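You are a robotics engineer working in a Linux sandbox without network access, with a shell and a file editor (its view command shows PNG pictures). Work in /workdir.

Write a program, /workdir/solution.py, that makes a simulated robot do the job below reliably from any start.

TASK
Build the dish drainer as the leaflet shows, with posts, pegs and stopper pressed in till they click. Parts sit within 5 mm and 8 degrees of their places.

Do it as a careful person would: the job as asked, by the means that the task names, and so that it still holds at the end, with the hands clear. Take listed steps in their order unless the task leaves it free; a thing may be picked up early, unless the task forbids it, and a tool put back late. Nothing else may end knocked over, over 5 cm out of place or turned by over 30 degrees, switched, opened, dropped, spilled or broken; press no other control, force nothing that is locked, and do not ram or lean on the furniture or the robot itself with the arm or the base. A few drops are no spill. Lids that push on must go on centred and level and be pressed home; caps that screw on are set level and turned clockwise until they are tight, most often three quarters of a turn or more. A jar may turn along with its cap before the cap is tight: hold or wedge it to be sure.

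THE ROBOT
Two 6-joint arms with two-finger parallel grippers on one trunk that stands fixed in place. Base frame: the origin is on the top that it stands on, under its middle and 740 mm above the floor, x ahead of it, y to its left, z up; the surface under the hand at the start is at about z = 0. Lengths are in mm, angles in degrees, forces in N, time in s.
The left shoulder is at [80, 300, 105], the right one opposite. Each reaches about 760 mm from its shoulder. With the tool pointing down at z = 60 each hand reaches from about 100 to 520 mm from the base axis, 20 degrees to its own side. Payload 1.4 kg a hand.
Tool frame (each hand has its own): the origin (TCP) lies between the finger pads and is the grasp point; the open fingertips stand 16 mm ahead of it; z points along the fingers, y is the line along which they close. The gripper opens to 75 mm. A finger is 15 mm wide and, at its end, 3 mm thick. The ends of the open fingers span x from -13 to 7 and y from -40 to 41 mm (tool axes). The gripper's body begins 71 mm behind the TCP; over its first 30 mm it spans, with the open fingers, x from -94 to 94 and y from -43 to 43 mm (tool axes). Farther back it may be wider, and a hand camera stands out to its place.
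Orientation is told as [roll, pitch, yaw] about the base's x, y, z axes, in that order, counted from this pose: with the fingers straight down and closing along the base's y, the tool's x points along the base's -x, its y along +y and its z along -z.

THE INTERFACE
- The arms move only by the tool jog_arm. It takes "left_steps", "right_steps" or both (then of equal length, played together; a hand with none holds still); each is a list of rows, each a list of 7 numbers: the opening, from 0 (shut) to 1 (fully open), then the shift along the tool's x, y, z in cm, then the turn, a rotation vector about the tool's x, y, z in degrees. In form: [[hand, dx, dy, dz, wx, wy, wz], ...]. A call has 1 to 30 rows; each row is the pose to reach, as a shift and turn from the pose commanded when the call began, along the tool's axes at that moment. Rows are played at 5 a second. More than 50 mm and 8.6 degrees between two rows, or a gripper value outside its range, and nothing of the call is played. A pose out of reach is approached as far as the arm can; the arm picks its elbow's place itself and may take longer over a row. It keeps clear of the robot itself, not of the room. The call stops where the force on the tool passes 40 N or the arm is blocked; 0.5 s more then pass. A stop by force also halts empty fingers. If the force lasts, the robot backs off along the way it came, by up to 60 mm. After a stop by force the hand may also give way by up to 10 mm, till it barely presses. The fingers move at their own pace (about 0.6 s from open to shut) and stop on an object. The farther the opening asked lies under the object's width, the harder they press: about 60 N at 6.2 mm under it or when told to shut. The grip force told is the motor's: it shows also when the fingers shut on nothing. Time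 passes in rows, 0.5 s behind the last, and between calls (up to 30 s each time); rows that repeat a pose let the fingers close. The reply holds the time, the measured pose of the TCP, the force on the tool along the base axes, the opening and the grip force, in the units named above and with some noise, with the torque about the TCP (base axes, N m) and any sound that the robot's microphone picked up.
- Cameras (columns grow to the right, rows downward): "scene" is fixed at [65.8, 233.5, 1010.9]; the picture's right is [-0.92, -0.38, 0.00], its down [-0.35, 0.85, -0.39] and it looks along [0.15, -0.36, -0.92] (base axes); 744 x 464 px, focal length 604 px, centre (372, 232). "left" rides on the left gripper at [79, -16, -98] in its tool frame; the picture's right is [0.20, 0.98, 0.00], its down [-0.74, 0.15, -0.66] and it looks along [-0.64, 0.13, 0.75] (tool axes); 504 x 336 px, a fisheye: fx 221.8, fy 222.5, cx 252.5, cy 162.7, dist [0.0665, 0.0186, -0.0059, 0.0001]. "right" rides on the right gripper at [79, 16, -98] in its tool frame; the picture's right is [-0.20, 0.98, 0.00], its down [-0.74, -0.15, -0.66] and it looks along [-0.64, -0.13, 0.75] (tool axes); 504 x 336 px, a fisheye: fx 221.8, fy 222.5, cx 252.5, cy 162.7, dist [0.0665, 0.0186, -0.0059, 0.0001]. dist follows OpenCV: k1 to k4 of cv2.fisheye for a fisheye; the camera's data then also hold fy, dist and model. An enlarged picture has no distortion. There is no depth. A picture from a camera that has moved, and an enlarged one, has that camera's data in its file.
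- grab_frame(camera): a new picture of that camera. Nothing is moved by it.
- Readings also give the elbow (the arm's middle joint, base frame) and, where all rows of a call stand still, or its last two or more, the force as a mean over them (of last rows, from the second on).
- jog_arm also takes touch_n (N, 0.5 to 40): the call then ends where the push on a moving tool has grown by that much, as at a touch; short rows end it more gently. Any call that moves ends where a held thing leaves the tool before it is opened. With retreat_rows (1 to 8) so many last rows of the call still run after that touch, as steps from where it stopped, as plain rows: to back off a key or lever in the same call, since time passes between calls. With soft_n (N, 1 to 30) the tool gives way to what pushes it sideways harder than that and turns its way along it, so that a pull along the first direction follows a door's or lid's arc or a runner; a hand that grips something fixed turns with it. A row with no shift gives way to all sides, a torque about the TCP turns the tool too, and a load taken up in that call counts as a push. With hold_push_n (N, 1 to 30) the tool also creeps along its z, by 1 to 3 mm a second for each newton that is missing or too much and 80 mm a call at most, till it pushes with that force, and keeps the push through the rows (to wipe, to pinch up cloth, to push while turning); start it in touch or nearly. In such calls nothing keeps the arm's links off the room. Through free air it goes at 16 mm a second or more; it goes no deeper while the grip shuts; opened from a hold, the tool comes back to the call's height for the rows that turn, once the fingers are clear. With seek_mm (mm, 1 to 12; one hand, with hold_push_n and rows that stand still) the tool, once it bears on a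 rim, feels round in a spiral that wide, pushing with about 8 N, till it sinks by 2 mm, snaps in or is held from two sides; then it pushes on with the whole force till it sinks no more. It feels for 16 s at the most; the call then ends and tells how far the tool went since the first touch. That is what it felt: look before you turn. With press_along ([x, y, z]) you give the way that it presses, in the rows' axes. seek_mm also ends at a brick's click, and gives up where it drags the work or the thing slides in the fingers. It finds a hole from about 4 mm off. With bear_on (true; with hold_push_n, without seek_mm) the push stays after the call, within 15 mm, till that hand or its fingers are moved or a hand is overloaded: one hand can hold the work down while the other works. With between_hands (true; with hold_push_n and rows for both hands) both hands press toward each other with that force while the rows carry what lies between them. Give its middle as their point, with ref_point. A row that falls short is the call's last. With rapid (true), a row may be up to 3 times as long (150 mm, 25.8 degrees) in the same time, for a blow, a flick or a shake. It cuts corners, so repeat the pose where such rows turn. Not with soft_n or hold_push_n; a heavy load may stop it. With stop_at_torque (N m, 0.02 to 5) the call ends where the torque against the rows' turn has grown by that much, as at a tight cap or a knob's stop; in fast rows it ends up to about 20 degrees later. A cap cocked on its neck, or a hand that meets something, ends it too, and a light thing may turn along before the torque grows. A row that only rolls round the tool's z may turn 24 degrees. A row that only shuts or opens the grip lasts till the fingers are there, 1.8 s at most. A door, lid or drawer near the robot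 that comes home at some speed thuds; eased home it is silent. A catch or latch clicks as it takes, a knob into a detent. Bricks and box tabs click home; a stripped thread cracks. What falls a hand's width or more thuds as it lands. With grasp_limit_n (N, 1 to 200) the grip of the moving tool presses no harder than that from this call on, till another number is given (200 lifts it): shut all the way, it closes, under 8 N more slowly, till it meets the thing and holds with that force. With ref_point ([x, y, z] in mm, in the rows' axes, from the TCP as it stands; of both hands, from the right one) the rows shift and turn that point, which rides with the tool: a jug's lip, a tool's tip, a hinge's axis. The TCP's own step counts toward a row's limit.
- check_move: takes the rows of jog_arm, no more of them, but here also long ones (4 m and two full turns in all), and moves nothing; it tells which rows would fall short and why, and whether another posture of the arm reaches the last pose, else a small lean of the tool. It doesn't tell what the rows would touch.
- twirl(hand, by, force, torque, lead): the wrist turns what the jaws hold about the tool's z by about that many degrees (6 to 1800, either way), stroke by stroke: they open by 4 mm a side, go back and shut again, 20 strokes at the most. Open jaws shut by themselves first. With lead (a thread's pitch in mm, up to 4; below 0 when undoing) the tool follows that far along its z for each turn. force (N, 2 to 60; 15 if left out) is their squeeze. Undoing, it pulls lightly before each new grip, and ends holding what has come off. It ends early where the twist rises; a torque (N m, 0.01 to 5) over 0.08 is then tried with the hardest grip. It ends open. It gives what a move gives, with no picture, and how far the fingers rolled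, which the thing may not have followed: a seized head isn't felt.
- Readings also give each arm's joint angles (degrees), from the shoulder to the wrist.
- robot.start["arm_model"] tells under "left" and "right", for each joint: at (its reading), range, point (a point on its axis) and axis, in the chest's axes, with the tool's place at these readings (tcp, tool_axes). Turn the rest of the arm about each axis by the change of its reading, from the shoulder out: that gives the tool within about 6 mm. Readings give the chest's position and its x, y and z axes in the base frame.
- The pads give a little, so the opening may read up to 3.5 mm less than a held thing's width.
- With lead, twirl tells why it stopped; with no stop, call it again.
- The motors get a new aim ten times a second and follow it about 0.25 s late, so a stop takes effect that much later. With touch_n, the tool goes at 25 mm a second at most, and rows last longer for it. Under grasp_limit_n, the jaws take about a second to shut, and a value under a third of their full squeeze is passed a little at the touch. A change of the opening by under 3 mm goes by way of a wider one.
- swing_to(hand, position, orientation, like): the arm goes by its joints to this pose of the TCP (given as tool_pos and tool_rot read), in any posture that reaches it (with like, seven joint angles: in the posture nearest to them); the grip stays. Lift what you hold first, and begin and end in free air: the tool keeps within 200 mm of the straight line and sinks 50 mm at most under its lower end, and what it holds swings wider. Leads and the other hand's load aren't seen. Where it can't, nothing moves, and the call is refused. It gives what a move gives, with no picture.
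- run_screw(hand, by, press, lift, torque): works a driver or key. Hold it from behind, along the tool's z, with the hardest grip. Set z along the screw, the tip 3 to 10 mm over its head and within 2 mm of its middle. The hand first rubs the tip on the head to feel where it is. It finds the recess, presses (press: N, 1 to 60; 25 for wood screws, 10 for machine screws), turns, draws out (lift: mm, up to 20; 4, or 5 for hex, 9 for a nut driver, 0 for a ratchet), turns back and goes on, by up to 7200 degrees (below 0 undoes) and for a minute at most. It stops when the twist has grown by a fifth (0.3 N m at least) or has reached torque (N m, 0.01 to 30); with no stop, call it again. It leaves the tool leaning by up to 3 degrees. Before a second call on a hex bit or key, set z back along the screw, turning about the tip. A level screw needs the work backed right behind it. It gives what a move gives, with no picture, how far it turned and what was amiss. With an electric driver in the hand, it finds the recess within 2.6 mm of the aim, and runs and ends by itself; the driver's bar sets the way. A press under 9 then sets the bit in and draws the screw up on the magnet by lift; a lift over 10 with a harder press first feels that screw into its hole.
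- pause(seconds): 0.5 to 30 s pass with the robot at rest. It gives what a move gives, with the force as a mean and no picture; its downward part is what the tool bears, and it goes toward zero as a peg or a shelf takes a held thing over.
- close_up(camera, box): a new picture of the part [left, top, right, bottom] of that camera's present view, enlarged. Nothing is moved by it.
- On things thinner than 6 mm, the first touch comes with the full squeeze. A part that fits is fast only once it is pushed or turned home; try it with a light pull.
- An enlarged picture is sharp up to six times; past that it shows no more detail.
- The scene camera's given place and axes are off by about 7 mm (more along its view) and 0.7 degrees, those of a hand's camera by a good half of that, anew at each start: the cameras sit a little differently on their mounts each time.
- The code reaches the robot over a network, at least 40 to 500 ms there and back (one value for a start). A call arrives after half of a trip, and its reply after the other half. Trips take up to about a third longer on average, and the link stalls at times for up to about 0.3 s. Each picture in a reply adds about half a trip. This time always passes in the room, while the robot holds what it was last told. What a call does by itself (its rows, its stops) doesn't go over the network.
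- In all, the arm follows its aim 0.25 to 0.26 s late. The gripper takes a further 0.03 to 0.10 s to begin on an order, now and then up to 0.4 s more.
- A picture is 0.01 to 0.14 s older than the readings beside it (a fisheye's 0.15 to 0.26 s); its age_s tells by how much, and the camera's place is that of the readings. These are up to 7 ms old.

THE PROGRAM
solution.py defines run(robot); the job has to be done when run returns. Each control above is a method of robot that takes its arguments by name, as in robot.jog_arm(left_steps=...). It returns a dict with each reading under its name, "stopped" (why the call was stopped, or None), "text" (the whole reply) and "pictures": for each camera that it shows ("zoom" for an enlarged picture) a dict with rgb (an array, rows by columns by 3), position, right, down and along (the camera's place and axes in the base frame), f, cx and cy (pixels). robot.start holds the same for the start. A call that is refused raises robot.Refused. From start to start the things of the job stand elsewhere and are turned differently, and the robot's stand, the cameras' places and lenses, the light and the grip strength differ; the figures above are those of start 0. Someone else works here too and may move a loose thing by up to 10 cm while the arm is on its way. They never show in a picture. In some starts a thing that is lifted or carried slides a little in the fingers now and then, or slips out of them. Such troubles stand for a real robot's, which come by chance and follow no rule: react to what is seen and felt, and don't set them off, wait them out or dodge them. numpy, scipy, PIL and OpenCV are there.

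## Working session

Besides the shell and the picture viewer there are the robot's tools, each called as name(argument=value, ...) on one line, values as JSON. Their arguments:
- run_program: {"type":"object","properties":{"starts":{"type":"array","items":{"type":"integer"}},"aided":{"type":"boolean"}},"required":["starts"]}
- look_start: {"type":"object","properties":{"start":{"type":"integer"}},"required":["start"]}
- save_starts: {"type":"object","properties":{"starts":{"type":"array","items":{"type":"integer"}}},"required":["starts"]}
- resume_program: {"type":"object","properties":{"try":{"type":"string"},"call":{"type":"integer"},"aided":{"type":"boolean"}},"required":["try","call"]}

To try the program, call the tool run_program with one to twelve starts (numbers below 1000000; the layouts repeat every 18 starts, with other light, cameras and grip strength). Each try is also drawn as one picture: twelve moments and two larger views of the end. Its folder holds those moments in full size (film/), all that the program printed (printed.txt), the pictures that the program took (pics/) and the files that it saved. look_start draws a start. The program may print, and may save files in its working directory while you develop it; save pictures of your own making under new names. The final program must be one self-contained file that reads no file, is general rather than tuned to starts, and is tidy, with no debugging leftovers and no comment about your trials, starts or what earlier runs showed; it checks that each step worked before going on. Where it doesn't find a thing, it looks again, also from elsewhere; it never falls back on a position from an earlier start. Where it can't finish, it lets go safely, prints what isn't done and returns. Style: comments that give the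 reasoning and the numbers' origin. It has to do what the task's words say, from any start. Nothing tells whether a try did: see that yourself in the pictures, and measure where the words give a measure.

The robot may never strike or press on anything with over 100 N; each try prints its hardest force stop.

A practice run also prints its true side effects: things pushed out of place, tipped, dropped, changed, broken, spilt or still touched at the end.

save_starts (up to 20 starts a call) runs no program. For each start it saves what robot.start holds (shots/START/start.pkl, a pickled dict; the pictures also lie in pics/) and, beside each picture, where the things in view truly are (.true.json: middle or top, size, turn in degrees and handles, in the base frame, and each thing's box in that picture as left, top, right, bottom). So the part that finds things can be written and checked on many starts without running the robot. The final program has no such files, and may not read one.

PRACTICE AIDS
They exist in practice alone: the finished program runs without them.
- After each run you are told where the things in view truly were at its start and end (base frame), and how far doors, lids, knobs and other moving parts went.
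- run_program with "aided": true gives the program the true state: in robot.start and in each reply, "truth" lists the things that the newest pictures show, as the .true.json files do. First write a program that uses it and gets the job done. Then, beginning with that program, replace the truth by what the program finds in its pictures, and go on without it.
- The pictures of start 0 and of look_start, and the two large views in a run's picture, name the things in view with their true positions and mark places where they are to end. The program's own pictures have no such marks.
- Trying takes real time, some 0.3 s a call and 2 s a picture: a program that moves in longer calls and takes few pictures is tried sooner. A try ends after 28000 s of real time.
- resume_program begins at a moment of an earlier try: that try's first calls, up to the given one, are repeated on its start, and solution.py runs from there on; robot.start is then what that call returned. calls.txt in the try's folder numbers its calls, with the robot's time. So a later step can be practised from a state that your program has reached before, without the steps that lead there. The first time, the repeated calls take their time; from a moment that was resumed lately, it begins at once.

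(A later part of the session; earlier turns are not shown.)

```bash
cd /workdir; cat src/b_vision.py; cat src/c_parts.py
```

```text
# ---------------------------------------------------------------- pictures

def soft(x, lo, hi):
    """0 at lo, 1 at hi."""
    return np.clip((x - lo) / (hi - lo), 0, 1)


class View:
    """One picture with its lens. Colours are scaled so that the grey table is about 1, 1, 1."""

    def __init__(self, pic, gain=None):
        self.f = np.array([pic['f'], pic.get('fy', pic['f'])])
        self.c = np.array([pic['cx'], pic['cy']]) - 0.5  # arrays count from a pixel's middle
        self.dist = pic.get('dist') if pic.get('model') == 'fisheye' else None
        U, _, V = np.linalg.svd(np.array([pic['right'], pic['down'], pic['along']], float).T)
        self.given = pose(pic['position'], U @ V)
        self.rgb = np.asarray(pic['rgb'])
        self.h, self.w = self.rgb.shape[:2]
        # The lens blurs light, not pixel values: edges are placed in linear light (gamma 2.2).
        img = cv2.GaussianBlur((self.rgb.astype(np.float32) / 255) ** 2.2, (0, 0), 0.6) ** (1 / 2.2) * 255
        self.gain = self.grey_of(img) if gain is None else gain
        self.img = (img / self.gain).astype(np.float32)
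        self.light = self.img ** 2.2
        self.maps = {}

    @staticmethod
    def grey_of(img):
        px = img[::3, ::3].reshape(-1, 3)
        px = px[px.min(1) > 25]
        grey = np.ones(3)
        for spread in (0.3, 0.15, 0.08):
            rel = px / grey
            near = px[np.ptp(rel, axis=1) < spread * rel.max(1)]
            if len(near) < 50:
                break
            near = near[near.sum(1) >= np.percentile(near.sum(1), 50)]
            grey = np.median(near / near.mean(1, keepdims=True), 0)
            level = np.percentile(near.mean(1), 35)
        return (grey * level).astype(np.float32)

    def project(self, P):
        P = np.asarray(P, float)
        if self.dist is None:
            return P[..., :2] / np.maximum(P[..., 2:], 1.0) * self.f + self.c
        r = np.maximum(np.hypot(P[..., 0], P[..., 1]), 1e-9)
        th = np.minimum(np.arctan2(r, P[..., 2]), 1.5)
        bent = th * np.polyval(list(self.dist[::-1]) + [1.0], th * th)
        return P[..., :2] * (bent / r)[..., None] * self.f + self.c

    def rays(self, uv):
        xy = (np.asarray(uv, float) - self.c) / self.f
        if self.dist is None:
            return unit(np.concatenate([xy, np.ones_like(xy[..., :1])], -1))
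        bent = np.maximum(np.linalg.norm(xy, axis=-1, keepdims=True), 1e-9)
        th = bent.copy()
        for _ in range(8):
            th = bent / np.polyval(list(self.dist[::-1]) + [1.0], th * th)
        return np.concatenate([xy / bent * np.sin(th), np.cos(th)], -1)

    def inside(self, uv, margin=3):
        ok = ((uv[..., 0] > margin) & (uv[..., 0] < self.w - 1 - margin)
              & (uv[..., 1] > margin) & (uv[..., 1] < self.h - 1 - margin))
        if self.dist is not None:  # the fisheye's image circle ends short of the corners
            ok &= np.linalg.norm(uv - self.c, axis=-1) < 0.5 * self.w - margin - 2
        return ok

    def colour(self, name):
        """How much each pixel looks like that material, 0 to 1."""
        if name not in self.maps:
            self.maps[name] = colour_score(self.img, name).astype(np.float32)
        return self.maps[name]


def colour_score(c, name):
    r, g, b = c[..., 0], c[..., 1], c[..., 2]
    top = np.maximum(np.maximum(r, g), b) + 0.05
    low = np.minimum(np.minimum(r, g), b)
    if name == 'teal':
        return soft((np.minimum(g, b) - r) / top, 0.12, 0.25) * soft((b - g) / top, 0.2, 0.1)
    if name == 'yellow':
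        return soft((np.minimum(r, g) - b) / top, 0.25, 0.42) * soft((r - g) / top, 0.3, 0.2)
    if name == 'purple':
        return soft((b - g) / top, 0.18, 0.35) * soft((r - g) / top, 0.03, 0.12) * soft((b - r) / top, 0.0, 0.1)
    if name == 'pink':
        return soft((r - g) / top, 0.15, 0.32) * soft((b - g) / top, 0.0, 0.07) * soft((r - b) / top, 0.0, 0.1)
    if name == 'wood':
        return (soft((r - b) / top, 0.15, 0.3) * soft((g - b) / top, 0.0, 0.07)
                * soft((r - g) / top, 0.1, 0.2) * soft((r - g) / top, 0.6, 0.5))
    if name == 'white':
        return soft(low, 0.6, 1.1) * soft(1 - low / top, 0.35, 0.2)
    if name == 'black':
        return soft(top, 0.8, 0.55) * soft(top - low, 0.3, 0.2)
    raise ValueError(name)


# For each kind of edge: the material on its inner side, and the mix of r, g, b that is larger
# there than outside. A linear mix puts the steepest point of a blurred edge at the true edge.
EDGE_KINDS = {
    'teal': ('teal', (-1.0, 0.5, 0.5)), 'teal top': ('teal', (0.4, 0.4, 0.4)),
    'yellow': ('yellow', (0.6, 0.4, -1.0)), 'purple': ('purple', (0.8, -2.4, 1.6)),
    'pink': ('pink', (1.0, -1.0, 0.0)), 'pink top': ('pink', (0.3, 0.5, 0.4)),
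    'wood': ('wood', (1.5, 0.0, -1.5)), 'white': ('white', (0.5, 0.1, 0.4)),
    'black': ('black', (-0.33, -0.33, -0.33)),
}


def look_up(img, uv):
    uv = np.asarray(uv, np.float32)
    flat_uv = uv.reshape(uv.shape[0], -1, 2)
    out = cv2.remap(img, flat_uv, None, cv2.INTER_LINEAR, borderMode=cv2.BORDER_REPLICATE)
    return out.reshape(uv.shape[:-1] + img.shape[2:])


# ---------------------------------------------------------------- shapes

def ring(r, z, n=32, at=(0, 0)):
    a = np.arange(n) * 2 * np.pi / n
    return np.stack([at[0] + r * np.cos(a), at[1] + r * np.sin(a), np.full(n, float(z))], 1)


def oblong(hx, hy, z, corner=0.0, at=(0, 0)):
    """Counter-clockwise rectangle with rounded corners."""
    pts = []
    for k, (sx, sy) in enumerate(((1, 1), (-1, 1), (-1, -1), (1, -1))):
        for a in (np.linspace(0, np.pi / 2, 5) if corner else [0]):
            pts.append([at[0] + sx * (hx - corner) + corner * np.cos(a + k * np.pi / 2),
                        at[1] + sy * (hy - corner) + corner * np.sin(a + k * np.pi / 2), z])
    return np.array(pts, float)


def turned(*profile):
    """Convex turned piece from (radius, height) pairs."""
    return np.vstack([ring(r, z) for r, z in profile])


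def block(hx, hy, z0, z1, at=(0, 0)):
    return np.vstack([oblong(hx, hy, z0, at=at), oblong(hx, hy, z1, at=at)])


def along_loop(loop, step):
    """Points and tangents, evenly spread round a closed polygon."""
    seg = np.roll(loop, -1, 0) - loop
    ends = np.cumsum(np.linalg.norm(seg, axis=1))
    n = max(int(ends[-1] / step), 6)
    s = (np.arange(n) + 0.5) * ends[-1] / n
    i = np.searchsorted(ends, s)
    tangent = unit(seg[i])
    return loop[i] + seg[i] - tangent * (ends[i] - s)[:, None], tangent


class Shape:
    """A thing's look: convex pieces, whose outline is used, and sharp edges of faces that look up.

    A face loop runs counter-clockwise round a face, clockwise round a hole in it.
    """

    def __init__(self, colour, pieces, faces=(), outline=True, low=False):
        self.colour, self.pieces, self.faces = colour, list(pieces), list(faces)
        self.outline, self.low = outline, low


class Body:
    """Shapes at their poses, seen as one rigid thing."""

    def __init__(self, *members):
        self.members = [(m, np.eye(4)) if isinstance(m, Shape) else m for m in members]


def outline_of(piece, T):
    """The corners of a convex piece that form its outline, seen from the origin of T's frame."""
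    P = apply(T, piece)
    mid = unit(unit(P).mean(0))
    depth = P @ mid
    if depth.min() < 1.0:
        return None
    a = unit(np.cross(mid, [0.3, 0.9, 0.1]))
    xy = np.stack([P @ a, P @ np.cross(mid, a)], 1) / depth[:, None]
    return piece[cv2.convexHull(xy.astype(np.float32), returnPoints=False)[:, 0]]


def edge_points(view, body, T, others=(), blocked=None, spacing=3.5, most=900):
    """The visible edge points of `body` at camera-frame pose T: places, tangents and kinds.

    All pieces, also those of `others` (shape, pose), are painted far to near to tell what is hidden.
    """
    items = [(s, T @ L, L) for s, L in body.members] + [(s, S, None) for s, S in others]
    paint, X, tan, kind, owner, sharp = [], [], [], [], [], []
    for k, (shape, S, L) in enumerate(items):
        scale = view.f[0] / max(np.linalg.norm(S[:3, 3]), 60.0)
        loops = []
        for piece in shape.pieces:
            loop = outline_of(piece, S)
            if loop is None:
                continue
            dense = np.linspace(loop, np.roll(loop, -1, 0), 8 if np.ptp(loop) > 40 else 1, False, axis=1)
            far = np.linalg.norm(apply(S, piece.mean(0))) + (1e4 if shape.low else 0)
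            paint.append((far, k + 1, view.project(apply(S, dense.reshape(-1, 3)))))
            if shape.outline:
                loops.append((loop, shape.colour, False))
        if L is None:
            continue
        eye = inv(S)[:3, 3]
        loops += [(loop[::-1], name, True) for loop, name in shape.faces if eye[2] > loop[0, 2] + 5]
        for loop, name, is_face in loops:
            p, t = along_loop(loop, spacing / scale)
            X.append(apply(L, p))
            tan.append(t @ L[:3, :3].T)
            kind += [name] * len(p)
            owner += [k + 1] * len(p)
            sharp += [is_face] * len(p)
    if not X:
        return np.zeros((0, 3)), np.zeros((0, 3)), np.array([], str)
    ids = np.zeros((view.h, view.w), np.uint8)
    for _, k, uv in sorted(paint, key=lambda item: -item[0]):
        cv2.fillPoly(ids, [np.round(np.clip(uv, -4000, 4000) * 16).astype(np.int32)], k, shift=4)
    if blocked is not None:
        ids[blocked] = 255
    X, tan, kind, owner, sharp = np.vstack(X), np.vstack(tan), np.array(kind), np.array(owner), np.array(sharp)
    uv, normal = edge_pixels(view, T, X, tan)
    ok = view.inside(uv) & (apply(T, X)[:, 2] > 5)

    def id_at(offset):
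        px = np.round(uv + offset * normal).astype(int)
        return ids[np.clip(px[:, 1], 0, view.h - 1), np.clip(px[:, 0], 0, view.w - 1)]

    inner, outer = id_at(-1.5), id_at(2.2)
    colours = np.array([''] + [s.colour for s, _, _ in items] + [''] * (255 - len(items)))
    ok &= (inner == owner) & (outer != 255)
    ok &= np.where(sharp, (outer == owner) | (outer == 0) | (colours[outer] == 'teal'),
                   colours[outer] != colours[owner])
    keep = np.flatnonzero(ok)
    if len(keep) > most:
        keep = keep[np.linspace(0, len(keep) - 1, most).astype(int)]
    return X[keep], tan[keep], kind[keep]


def edge_pixels(view, T, X, tan):
    """Pixels and outward normals; loops run clockwise in the picture, so outward is to the left."""
    uv = view.project(apply(T, X))
    d = unit(view.project(apply(T, X + 0.2 * tan)) - uv)
    return uv, np.stack([d[:, 1], -d[:, 0]], 1)


def nudged(T, x):
    """T after a shift x[:3] and a turn x[3:] along its own axes."""
    return T @ pose(x[:3], rot(x[3:]))


def twist(A, B):
    """The nudge that takes A to B."""
    D = inv(A) @ B
    return np.r_[D[:3, 3], rotvec(D)]


def adjoint(T):
    """Maps a small motion along the axes of T's own frame to the frame that T is given in."""
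    R, p = T[:3, :3], T[:3, 3]
    A = np.zeros((6, 6))
    A[:3, :3] = A[3:, 3:] = R
    A[:3, 3:] = np.cross(p, R.T).T
    return A


def spread(shift, turn, at=None):
    """Covariance of a pose that is unsure by `shift` (mm) and `turn` (degrees) in the frame `at`."""
    C = np.diag(np.r_[np.broadcast_to(shift, 3), np.radians(np.broadcast_to(turn, 3))] ** 2)
    return C if at is None else adjoint(at) @ C @ adjoint(at).T


def pixel_rates(view, T, X):
    """How each point's pixel moves with a nudge of T: points by 2 by 6."""
    uv = view.project(apply(T, X))
    steps = np.diag([0.01] * 3 + [1e-4] * 3)
    return np.stack([(view.project(apply(nudged(T, s), X)) - uv) / s.sum() for s in steps], -1)


def find_edges(view, uv, normal, kind, reach):
    """Along each normal, the offset to the best edge of its kind, and that edge's strength."""
    s = np.arange(-reach - 2.5, reach + 2.51, 0.5)
    line = uv[:, None] + s[None, :, None] * normal[:, None]
    side = np.stack([-normal[:, 1], normal[:, 0]], 1)[:, None]
    light = sum(look_up(view.light, line + k * side) for k in (-0.8, 0, 0.8)) / 3
    c = light ** (1 / 2.2)
    slope = np.zeros((len(uv), len(s) - 8))
    right = np.zeros_like(slope)
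    for name in set(kind):
        m = kind == name
        colour, mix = EDGE_KINDS[name]
        level = light[m] @ np.array(mix, np.float32)
        slope[m] = level[:, 3:-5] - level[:, 5:-3]
        score = colour_score(c[m], colour)
        right[m] = np.maximum(score[:, :-8], score[:, 1:-7])
        if name == 'teal top':  # beyond it lies more of the tray or a hole
            right[m] *= np.maximum(score, soft(c[m].max(-1), 0.45, 0.3))[:, 8:]
    s = s[4:-4]
    peak = (slope[:, 1:-1] >= slope[:, :-2]) & (slope[:, 1:-1] > slope[:, 2:])
    power = np.where(peak, slope[:, 1:-1], 0) * right[:, 1:-1] / (2.2 * c.max(-1)[:, 5:-5] ** 1.2 + 0.05)
    best = np.argmax(np.sqrt(np.maximum(power, 0)) * np.exp(-0.5 * (s[1:-1] / reach) ** 2), 1)
    rows = np.arange(len(uv))
    a, b, d = (slope[rows, best + k] for k in range(3))
    offset = s[best + 1] + 0.25 * (a - d) / np.minimum(a - 2 * b + d, -1e-6)
    return np.clip(offset, -reach, reach), power[rows, best]


class Fit:
    """A body's pose in the camera's frame, what the picture alone tells of it, and how well it matched."""

    def __init__(self, T, info=None, cov=None, share=0.0, count=0):
        self.T, self.info, self.cov, self.share, self.count = T, info, cov, share, count


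def refine(view, body, T, prior, cov, others=(), blocked=None, reaches=(6, 4, 2.5, 2, 2)):
    """Pulls the model's edges onto the picture's, held by the prior pose and its covariance."""
    hold = np.linalg.inv(cov + 1e-12 * np.eye(6))
    px = max(view.f[0] / 450, 1.0) if view.dist is None else 1.0
    for k, reach in enumerate(reaches):
        if k % 2 == 0:
            X, tan, kind = edge_points(view, body, T, others, blocked)
        if len(X) < 8:
            return Fit(T)
        uv, normal = edge_pixels(view, T, X, tan)
        offset, power = find_edges(view, uv, normal, kind, reach * px)
        J = np.einsum('ni,nij->nj', normal, pixel_rates(view, T, X))
        trust = soft(power, 0.015, 0.07)
        back, x = twist(T, prior), np.zeros(6)
        for scale in (0.6, 0.35, 0.22):
            miss = offset - J @ x
            # Neighbouring points share their errors, so each counts as 0.7 px of noise.
            w = trust / (1 + (miss / (scale * reach * px)) ** 2) ** 2 / (0.7 * px) ** 2
            info = J.T @ (J * w[:, None])
            x = np.linalg.solve(info + hold, J.T @ (w * offset) + hold @ back)
        T = nudged(T, x)
    hit = (np.abs(offset - J @ x) < 0.9 * px) & (trust > 0.3)
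    return Fit(T, info, np.linalg.inv(info + hold), float(hit.mean()), int(hit.sum()))


def guesses(view, body, prior, cov, others=(), blocked=None, keep=4):
    """Likely poses: random draws from the prior, scored on blurred edges and drawn again more narrowly."""
    X, tan, kind = edge_points(view, body, prior, others, blocked, most=260)
    if len(X) < 8:
        return []
    rng = np.random.default_rng(1)
    uv, normal = edge_pixels(view, prior, X, tan)
    J = pixel_rates(view, prior, X)
    root = np.linalg.cholesky(cov + 1e-12 * np.eye(6))
    moves = J @ root
    metric = np.einsum('nij,nik->jk', moves, moves) / len(X)
    sizes, axes = np.linalg.eigh(metric)
    z, width = rng.normal(size=(1500, 6)) * 1.2, math.sqrt(sizes[-1])
    seen = np.ones((view.h, view.w), np.float32) if blocked is None else (~blocked).astype(np.float32)
    for blur in np.geomspace(max(width / 3.5, 1.5), 1.2, 3):
        at = uv + (z @ moves.reshape(-1, 6).T).reshape(len(z), -1, 2)
        score = -0.004 * len(X) * (z ** 2).sum(1)
        for name in set(kind):
            m = kind == name
            colour, mix = EDGE_KINDS[name]
            level = view.img @ np.array(mix, np.float32)
            if name == colour and name not in ('white', 'black'):
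                level = 0.5 * view.colour(colour)
            level = cv2.GaussianBlur(level, (0, 0), blur)
            there = cv2.GaussianBlur(view.colour(colour) * seen, (0, 0), blur)
            step = blur * normal[m]
            drop = look_up(level, at[:, m] - step) - look_up(level, at[:, m] + step)
            score += (np.tanh(drop / 0.15) * look_up(there, at[:, m] - step) * view.inside(at[:, m], 0)).sum(1)
        ranked, best = z[np.argsort(-score)[:300]], []
        while len(ranked) and len(best) < 12:
            best.append(ranked[0])
            d = ranked - ranked[0]
            ranked = ranked[np.einsum('ni,ij,nj->n', d, metric, d) > (2 * blur) ** 2]
        jitter = axes * np.minimum(0.7, 0.8 * blur / np.sqrt(np.maximum(sizes, 1e-9)))
        z = np.repeat(best, 80, 0)
        z += rng.normal(size=z.shape) @ jitter.T * (np.arange(len(z)) % 80 > 0)[:, None]
    return [nudged(prior, root @ b) for b in best[:keep]]


def locate(view, body, prior, cov, others=(), blocked=None):
    """The best fit of a body near its prior pose."""
    hold = np.linalg.inv(cov + 1e-12 * np.eye(6))
    fits = [refine(view, body, T, prior, cov, others, blocked)
            for T in [prior] + guesses(view, body, prior, cov, others, blocked)]

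    def merit(fit):
        x = twist(prior, fit.T)
        return fit.count * (0.5 + fit.share) - 0.7 * x @ hold @ x

    return max(fits, key=merit)


# ---------------------------------------------------------------- the kit
# All sizes are in mm, measured in close-ups. A part's origin is the middle of its foot, z is up.
# On the tray, x runs along its length towards the cups.

TRAY_TOP = 21.0   # top of the sockets and of the two hole strips
TRAY_CORNERS = [(sx * 143.0, sy * 83.0) for sx in (1, -1) for sy in (1, -1)]
TRAY_BOSSES = [(51.0, y) for y in (48.0, 0.0, -48.0)]
TRAY_SLOTS = [-118.0 + 27.0 * i for i in range(6)]
TRAY_POCKETS = [(104.0, 34.0), (104.0, -34.0)]
LEG = 40.0        # half the distance between a hoop's legs
PLUG = 14.0       # length of the plug under a post, a peg or the stopper
SHOULDER = 61.0   # height of a seated post's shoulder, which carries the rails
PIN_TOP = 92.0
RAIL = 14.0       # a rail's height; it is 18 wide


def tray_shape():
    faces = []
    for y in (LEG, -LEG):
        faces.append(oblong(79.5, 9, TRAY_TOP, at=(-50.5, y)))
        faces += [ring(4.5, TRAY_TOP, at=(x, y))[::-1] for x in TRAY_SLOTS]
    for at in TRAY_POCKETS:
        faces += [oblong(24.8, 28.8, 16.9, at=at), oblong(22.25, 26.25, 16.9, at=at)[::-1]]
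    for at in TRAY_CORNERS + TRAY_BOSSES:
        faces += [ring(10.4, TRAY_TOP, at=at), ring(5.95, TRAY_TOP, at=at)[::-1]]
    hull = np.vstack([oblong(155, 95, 0, 11.5), oblong(159.8, 99.9, 16.5, 11.5)])
    return Shape('teal', [hull], [(face, 'teal top') for face in faces], low=True)


def hoop_shape():
    half = [(LEG, 19), (LEG, 42), (39.8, 54), (37.3, 63), (32.8, 69.2), (28.2, 72.9), (20, 76.6), (10, 77.2)]
    path = np.array([(0, y, z) for y, z in half] + [(0, -y, z) for y, z in half[::-1]], float)
    a = np.arange(12)[:, None] * np.pi / 6
    rings = [p + 4.95 * (np.cos(a) * [1, 0, 0] + np.sin(a) * np.cross(d, [1, 0, 0]))
             for p, d in zip(path, unit(np.gradient(path, axis=0)))]
    tips = [turned((2.8, 0), (4, 1.5), (4, 19)) + [0, y, 0] for y in (LEG, -LEG)]
    return Shape('white', [np.vstack(rings[i:i + 2]) for i in range(len(rings) - 1)] + tips)


def rail_shape(length):
    holes = [ring(4.85, RAIL, at=(s * (length / 2 - 11), 0))[::-1] for s in (1, -1)]
    faces = [oblong(length / 2, 8.9, RAIL)] + holes
    return Shape('white', [block(length / 2, 9, 0, RAIL)], [(face, 'white') for face in faces], outline=False)


def cup_shape():
    wall = np.vstack([oblong(20.5, 24.5, 0, 4), oblong(22.2, 26.2, 76, 5)])
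    rim = np.vstack([oblong(23, 27, 77, 6.5), oblong(23, 27, 78.5, 6.5), oblong(21.5, 25.5, 80, 5)])
    return Shape('pink', [wall, rim], [(oblong(20.6, 24.6, 78.8, 5)[::-1], 'pink top')])


PLUG_PIECE = turned((3.5, 0), (5, 1.5), (5, PLUG))
SHAPES = {
    'tray': tray_shape(),
    'rack': Shape('wood', [block(106, 53, 0, 20)], low=True),
    'holder': Shape('wood', [block(150, 18, 0, 21)], [(ring(5.5, 21, at=(-132, 0))[::-1], 'wood')], low=True),
    'stopper': Shape('black', [PLUG_PIECE, turned((10, PLUG), (10, 17)), turned((7.5, 17), (7.5, 36), (5.5, 38))]),
    'hoop': hoop_shape(),
    'post': Shape('yellow', [PLUG_PIECE, turned((8.05, PLUG), (8.05, 54)), turned((4.1, 54), (4.1, 82), (2.5, 85))]),
    'peg': Shape('purple', [PLUG_PIECE, turned((8.5, PLUG), (7.1, 99.5), (6, 103), (2.8, 105.8))]),
    'cup': cup_shape(),
    'long rail': rail_shape(308),
    'short rail': rail_shape(188),
}


def finger_pieces(opening):
    """The two fingers in the tool's frame, as the hand camera sees them."""
    tip = np.array([[6.4, -0.1, 14.5], [6.3, 3, 15.6], [-5.4, 0, 14.6], [-5, 3.7, 16]])
    waist = np.array([[6.2, 8, -12], [9.7, 1, -12.1], [-29.4, 0.7, -12.1]])
    root = np.array([[-56.8, 3.1, -58], [6, 27.4, -58], [-10.9, 2, -58], [-58.9, 30, -58]])
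    return [(np.vstack(p) + [0, opening / 2, 0]) * [1, side, 1]
            for side in (1, -1) for p in ((tip, waist), (waist, root))]
```

```bash
cd /workdir; cat tmp/pre.py tmp/dev.py tmp/kin0.py; cat solution.py
```

```text
exec(open('src/a_base.py').read()+open('src/b_vision.py').read()+open('src/c_parts.py').read()+open('tmp/dev.py').read())
def truth(i):
    seen={}
    for c in ['scene','left','right']:
        for t in json.load(open(f'shots/{i}/pics/000_{c}.true.json'))['things']: seen[(t['name'],tuple(t['centre']))]=t
    return list(seen.values())
import pickle,os,sys,glob,json
np.set_printoptions(precision=2,suppress=True,linewidth=200)
def overlay(view,body,T,others=(),blocked=None,s=2,img=None,col=None):
    X,tan,kind=edge_points(view,body,T,others,blocked)
    if img is None: img=cv2.resize(view.rgb,None,fx=s,fy=s,interpolation=cv2.INTER_CUBIC)
    if len(X)==0: return img
    uv,n=edge_pixels(view,T,X,tan); off,p=find_edges(view,uv,n,kind,2)
    for a,o,pp in zip(uv,off,p):
        c=col or ((0,255,0) if abs(o)<0.9 and pp>0.03 else (255,0,0))
        cv2.circle(img,tuple(np.round(((a+0.5)*s-0.5)*16).astype(int)),12,c,-1,cv2.LINE_AA,4)
    return img
def sheet(ims,cols,path='tmp/a.png'):
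    h=max(i.shape[0] for i in ims);w=max(i.shape[1] for i in ims);rows=-(-len(ims)//cols)
    o=np.zeros((h*rows,w*cols,3),np.uint8)
    for k,i in enumerate(ims): o[k//cols*h:k//cols*h+i.shape[0],k%cols*w:k%cols*w+i.shape[1]]=i
    cv2.imwrite(path,o[...,::-1])
from scipy.spatial import cKDTree
def fit_params(build,P,free,obs,iters=(6,5,4,3,2,2,2),stiff=0.05,verbose=True):
    """obs: list of dict(view,T,blocked,others?,cov?)"""
    P00=dict(P);P=dict(P)
    for reach in iters:
        cache={}
        H=np.eye(len(free))*stiff; g=np.array([P00[k]-P[k] for k in free],float)*stiff; keep=[]; hits=[]
        for o in obs:
            key=o.get('key')
            if key not in cache:
                a=() if key is None else (key,)
                cache[key]=build(P,*a),[build({**P,k:P[k]+0.2},*a) for k in free]
            B,Bs=cache[key]
            v=o['view'];T=o['T']; px=max(v.f[0]/450,1.0) if v.dist is None else 1.0
            X,tan,kind=edge_points(v,B,T,o.get('others',()),o.get('blocked'),most=3000)
            if len(X)<10: continue
            uv,n=edge_pixels(v,T,X,tan); off,pw=find_edges(v,uv,n,kind,reach*px)
            J=np.einsum('ni,nij->nj',n,pixel_rates(v,T,X))
            def dist(Bk):
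                X2,t2,k2=edge_points(v,Bk,T,(),None,spacing=0.8,most=10**6)
                u2,n2=edge_pixels(v,T,X2,t2)
                d,i=cKDTree(np.c_[u2,n2*4]).query(np.c_[uv,n*4])
                return ((u2[i]-uv)*n2[i]).sum(1),d
            d0,_=dist(B); D=[dist(Bk) for Bk in Bs]
            K=np.stack([(d-d0)/0.2 for d,_ in D],1); bad=np.max([e for _,e in D],0)>2.5*px+0.5
            w=soft(pw,0.015,0.07)/(1+(off/(0.4*reach*px))**2)**2/px**2*~bad*o.get('w',1)
            c=o.get('cov',spread(30,10)); hold=np.linalg.inv(c+1e-12*np.eye(6)); back=twist(T,o.get('prior',T))
            A=np.linalg.inv(J.T@(J*w[:,None])+hold); Bm=J.T@(K*w[:,None]); b=J.T@(w*off)+hold@back
            H+=K.T@(K*w[:,None])-Bm.T@A@Bm; g+=K.T@(w*off)-Bm.T@A@b; keep.append((o,A,Bm,b))
            hits.append([(np.abs(off)<0.9*px).mean(),np.sqrt((w*off**2).sum()/w.sum())/px])
        dp=np.linalg.solve(H,g)
        for o,A,Bm,b in keep: o['T']=nudged(o['T'],A@(b-Bm@dp))
        for k,d in zip(free,dp): P[k]+=d
        if verbose: print(reach,np.mean(hits,0),np.abs(dp).max())
    sd=np.sqrt(np.diag(np.linalg.inv(H)))
    print(' '.join('%s=%.2f(%.2f)'%(k,P[k],s) for k,s in zip(free,sd)))
    return P
JOINTS=[0,1,3,4,5,6]
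class Chain:
    def __init__(s,start,hand):
        m=start['arm_model'][hand]
        C=pose(start['chest position'],np.array(start['chest axes']).T)
        s.q0=np.radians(np.array(m['at'])[JOINTS]); s.lim=np.radians(np.array(m['range'])[JOINTS])
        s.pt=apply(C,np.array(m['point'])[JOINTS]); s.ax=unit(np.array(m['axis'])[JOINTS]@C[:3,:3].T)
        U,_,V=np.linalg.svd(np.array(m['tool_axes']).T)
        s.T0=C@pose(m['tcp'],U@V)
    def fk(s,q,jac=False):
        T=np.eye(4); P=[];A=[]
        for i in range(6):
            P.append(apply(T,s.pt[i]));A.append(T[:3,:3]@s.ax[i])
            R=rot(s.ax[i]*(q[i]-s.q0[i])); T=T@pose(s.pt[i]-R@s.pt[i],R)
        T=T@s.T0
        if not jac: return T
        P=np.array(P);A=np.array(A)
        return T,np.vstack([np.cross(A,T[:3,3]-P).T,A.T]),P,A
    def ik(s,T,q=None):
        q=(s.q0 if q is None else q).copy()
        for _ in range(60):
            F,J,_,_=s.fk(q,True)
            e=np.r_[T[:3,3]-F[:3,3],200*rotvec(T[:3,:3]@F[:3,:3].T)]
            if np.linalg.norm(e)<0.05: return q
            J=J.copy();J[3:]*=200
            d=np.linalg.solve(J.T@J+25*np.eye(6),J.T@e); d*=min(1,0.4/np.abs(d).max())
            q=np.clip(q+d,s.lim[:,0],s.lim[:,1])
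        return None
import math
import numpy as np
import cv2
from scipy.spatial.transform import Rotation
from scipy.ndimage import map_coordinates

# ---------------------------------------------------------------- rigid motions


def rot(vec):
    """Rotation matrix of a rotation vector in radians."""
    return cv2.Rodrigues(np.asarray(vec, float).reshape(3, 1))[0]


def rotvec(R):
    return Rotation.from_matrix(R[:3, :3]).as_rotvec()


def pose(p=(0, 0, 0), R=None):
    T = np.eye(4)
    T[:3, 3] = p
    if R is not None:
        T[:3, :3] = R
    return T


def inv(T):
    return pose(-T[:3, :3].T @ T[:3, 3], T[:3, :3].T)


def apply(T, pts):
    return np.asarray(pts, float) @ T[:3, :3].T + T[:3, 3]


def rz(deg):
    return rot([0, 0, math.radians(deg)])


def ry(deg):
    return rot([0, math.radians(deg), 0])


def rx(deg):
    return rot([math.radians(deg), 0, 0])


def flat(x, y, yaw=0.0, z=0.0):
    """Pose of an upright thing."""
    return pose([x, y, z], rz(yaw))


def yaw_of(T):
    return math.degrees(math.atan2(T[1, 0], T[0, 0]))


def wrap(deg, period=360.0):
    return (deg + period / 2) % period - period / 2


def unit(v):
    v = np.asarray(v, float)
    return v / np.maximum(np.linalg.norm(v, axis=-1, keepdims=True), 1e-9)


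def gap(A, B):
    """Distance (mm) and angle (degrees) between two poses."""
    return (float(np.linalg.norm(A[:3, 3] - B[:3, 3])),
            math.degrees(np.linalg.norm(rotvec(A[:3, :3].T @ B[:3, :3]))))


def blend(A, B, s):
    R = A[:3, :3] @ rot(s * rotvec(A[:3, :3].T @ B[:3, :3]))
    return pose(A[:3, 3] + s * (B[:3, 3] - A[:3, 3]), R)


def raised(T, dz):
    return pose([0, 0, dz]) @ T


DOWN = np.diag([-1.0, 1.0, -1.0])  # the tool's axes at roll = pitch = yaw = 0


def read_pose(reply, hand):
    R = Rotation.from_euler('xyz', reply[hand + '_tool_rot'], degrees=True).as_matrix()
    return pose(reply[hand + '_tool_pos'], R @ DOWN)


def tool_pose(p, yaw, lean=0.0):
    """Tool at p with its back towards heading `yaw`; `lean` swings the fingers that way."""
    return pose(p, rz(yaw) @ ry(-lean) @ DOWN)
JOINTS=[0,1,3,4,5,6]
class Chain:
    def __init__(s,start,hand):
        m=start['arm_model'][hand]
        C=pose(start['chest position'],np.array(start['chest axes']).T)
        s.q0=np.radians(np.array(m['at'])[JOINTS]); s.lim=np.radians(np.array(m['range'])[JOINTS])
        s.pt=apply(C,np.array(m['point'])[JOINTS]); s.ax=unit(np.array(m['axis'])[JOINTS]@C[:3,:3].T)
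        U,_,V=np.linalg.svd(np.array(m['tool_axes']).T)
        s.T0=C@pose(m['tcp'],U@V)
    def fk(s,q,jac=False):
        T=np.eye(4); P=[];A=[]
        for i in range(6):
            P.append(apply(T,s.pt[i]));A.append(T[:3,:3]@s.ax[i])
            R=rot(s.ax[i]*(q[i]-s.q0[i])); T=T@pose(s.pt[i]-R@s.pt[i],R)
        T=T@s.T0
        if not jac: return T
        P=np.array(P);A=np.array(A)
        return T,np.vstack([np.cross(A,T[:3,3]-P).T,A.T]),P,A
    def ik(s,T,q=None):
        q=(s.q0 if q is None else q).copy()
        for _ in range(60):
            F,J,_,_=s.fk(q,True)
            e=np.r_[T[:3,3]-F[:3,3],200*rotvec(T[:3,:3]@F[:3,:3].T)]
            if np.linalg.norm(e)<0.05: return q
            J=J.copy();J[3:]*=200
            d=np.linalg.solve(J.T@J+25*np.eye(6),J.T@e); d*=min(1,0.4/np.abs(d).max())
            q=np.clip(q+d,s.lim[:,0],s.lim[:,1])
        return None
import pickle
def run(robot):
    try: main(robot)
    finally: pickle.dump(log,open("log.pkl","wb"))
log=[]
def main(robot):

    def rec(tag,r,**kw):
        r=dict(r,**kw); r.pop('text',None); log.append((tag,r)); return r
    rec('start',robot.start)
    rng=np.random.default_rng(0)
    hand='right'; ch=Chain(robot.start,hand)
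    cmd=tool_pose([390,-250,130],0,10)
    e=Rotation.from_matrix(cmd[:3,:3]@DOWN).as_euler('xyz',degrees=True)
    r=rec('swing',robot.swing_to(hand=hand,position=cmd[:3,3].tolist(),orientation=e.tolist()))
    op=1
    def play(Ts,tag,**kw):
        nonlocal cmd
        rows=[]
        for T in Ts:
            D=inv(cmd)@T; rows.append([op]+(D[:3,3]/10).tolist()+np.degrees(rotvec(D)).tolist())
        r=robot.jog_arm(**{hand+'_steps':rows}); cmd=Ts[-1]
        return rec(tag,r,cmd=cmd,hand=hand,**kw)
    def go(T,tag='go',hold=0):
        d,a=gap(cmd,T); n=max(1,int(math.ceil(max(d/40,a/8))))
        return play([blend(cmd,T,k/n) for k in range(1,n+1)]+[T]*hold,tag)
    def pic(tag='pic',**kw):
        return rec(tag,robot.grab_frame(camera=hand),cmd=cmd,hand=hand,**kw)
    def pause(s,tag='pause',**kw): return rec(tag,robot.pause(seconds=s),cmd=cmd,hand=hand,**kw)
    T0=tool_pose([370,-230,70],0,15); go(T0)
    for k in range(8): pause(0.5,'creep')
    for k in range(6): play([T0],'zero')
    for op in (1,0.6,0.25,0):
        play([T0]*4,'grip'); pic('fing',op=op); rec('fzoom',robot.close_up(camera=hand,box=[172,80,332,200]),op=op,hand=hand)
    op=0.3
    q0=ch.ik(T0)
    for j,st in ((0,.15),(3,.5),(4,.5),(5,.6)):
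        for k in [2,4,6,5,4,3,2,1,0]:
            q=q0.copy(); q[j]+=math.radians(st*k); play([ch.fk(q)]*4,'jstep',j=j); pic('jpic',j=j)
    band=np.radians([.15,.5,.6,.6,.5,.75])
    for k in range(10):
        T=tool_pose(np.array([370,-230,70])+rng.uniform(-20,20,3),rng.uniform(-10,10),15+rng.uniform(-4,4)); q=ch.ik(T,q0)
        go(T,'plain',hold=5)
        play([ch.fk(q+a*band) for a in (2,2,0,-1.8,-1.8,0,1.5,1.5,0,-1.3,-1.3,1.1,1.1,0,0)],'dither')
    # views of the parts
    op=1
    go(tool_pose([380,-300,170],0,20))
    for p,y,l in [([400,-420,170],-45,20),([330,-520,150],-90,10),([330,-530,115],-90,10),([300,-530,150],-20,15),([215,-540,120],0,15),([230,-520,150],-60,10),([130,-500,150],-90,10),([120,-500,115],-110,10),([250,-400,170],-40,20),([200,-260,110],0,0),([230,-150,120],60,10),([330,-60,150],60,25),([330,0,140],50,25),([400,-10,150],60,30),([400,-80,120],75,30)]:
        go(tool_pose(p,y,l),hold=6); pic('part')
        if p[0]==215 or p==[330,0,140] or p==[400,-80,120]: rec('pzoom',robot.close_up(camera=hand,box=[150,0,354,150]),hand=hand)
    go(tool_pose([400,-200,170],30,25))
    rec('scene',robot.grab_frame(camera='scene'))
    for b in [[270,20,430,180],[0,220,160,380],[180,230,260,310],[240,280,320,360],[400,150,500,230]]:
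        rec('zoom',robot.close_up(camera='scene',box=b))
    pickle.dump(log,open('log.pkl','wb'))
```

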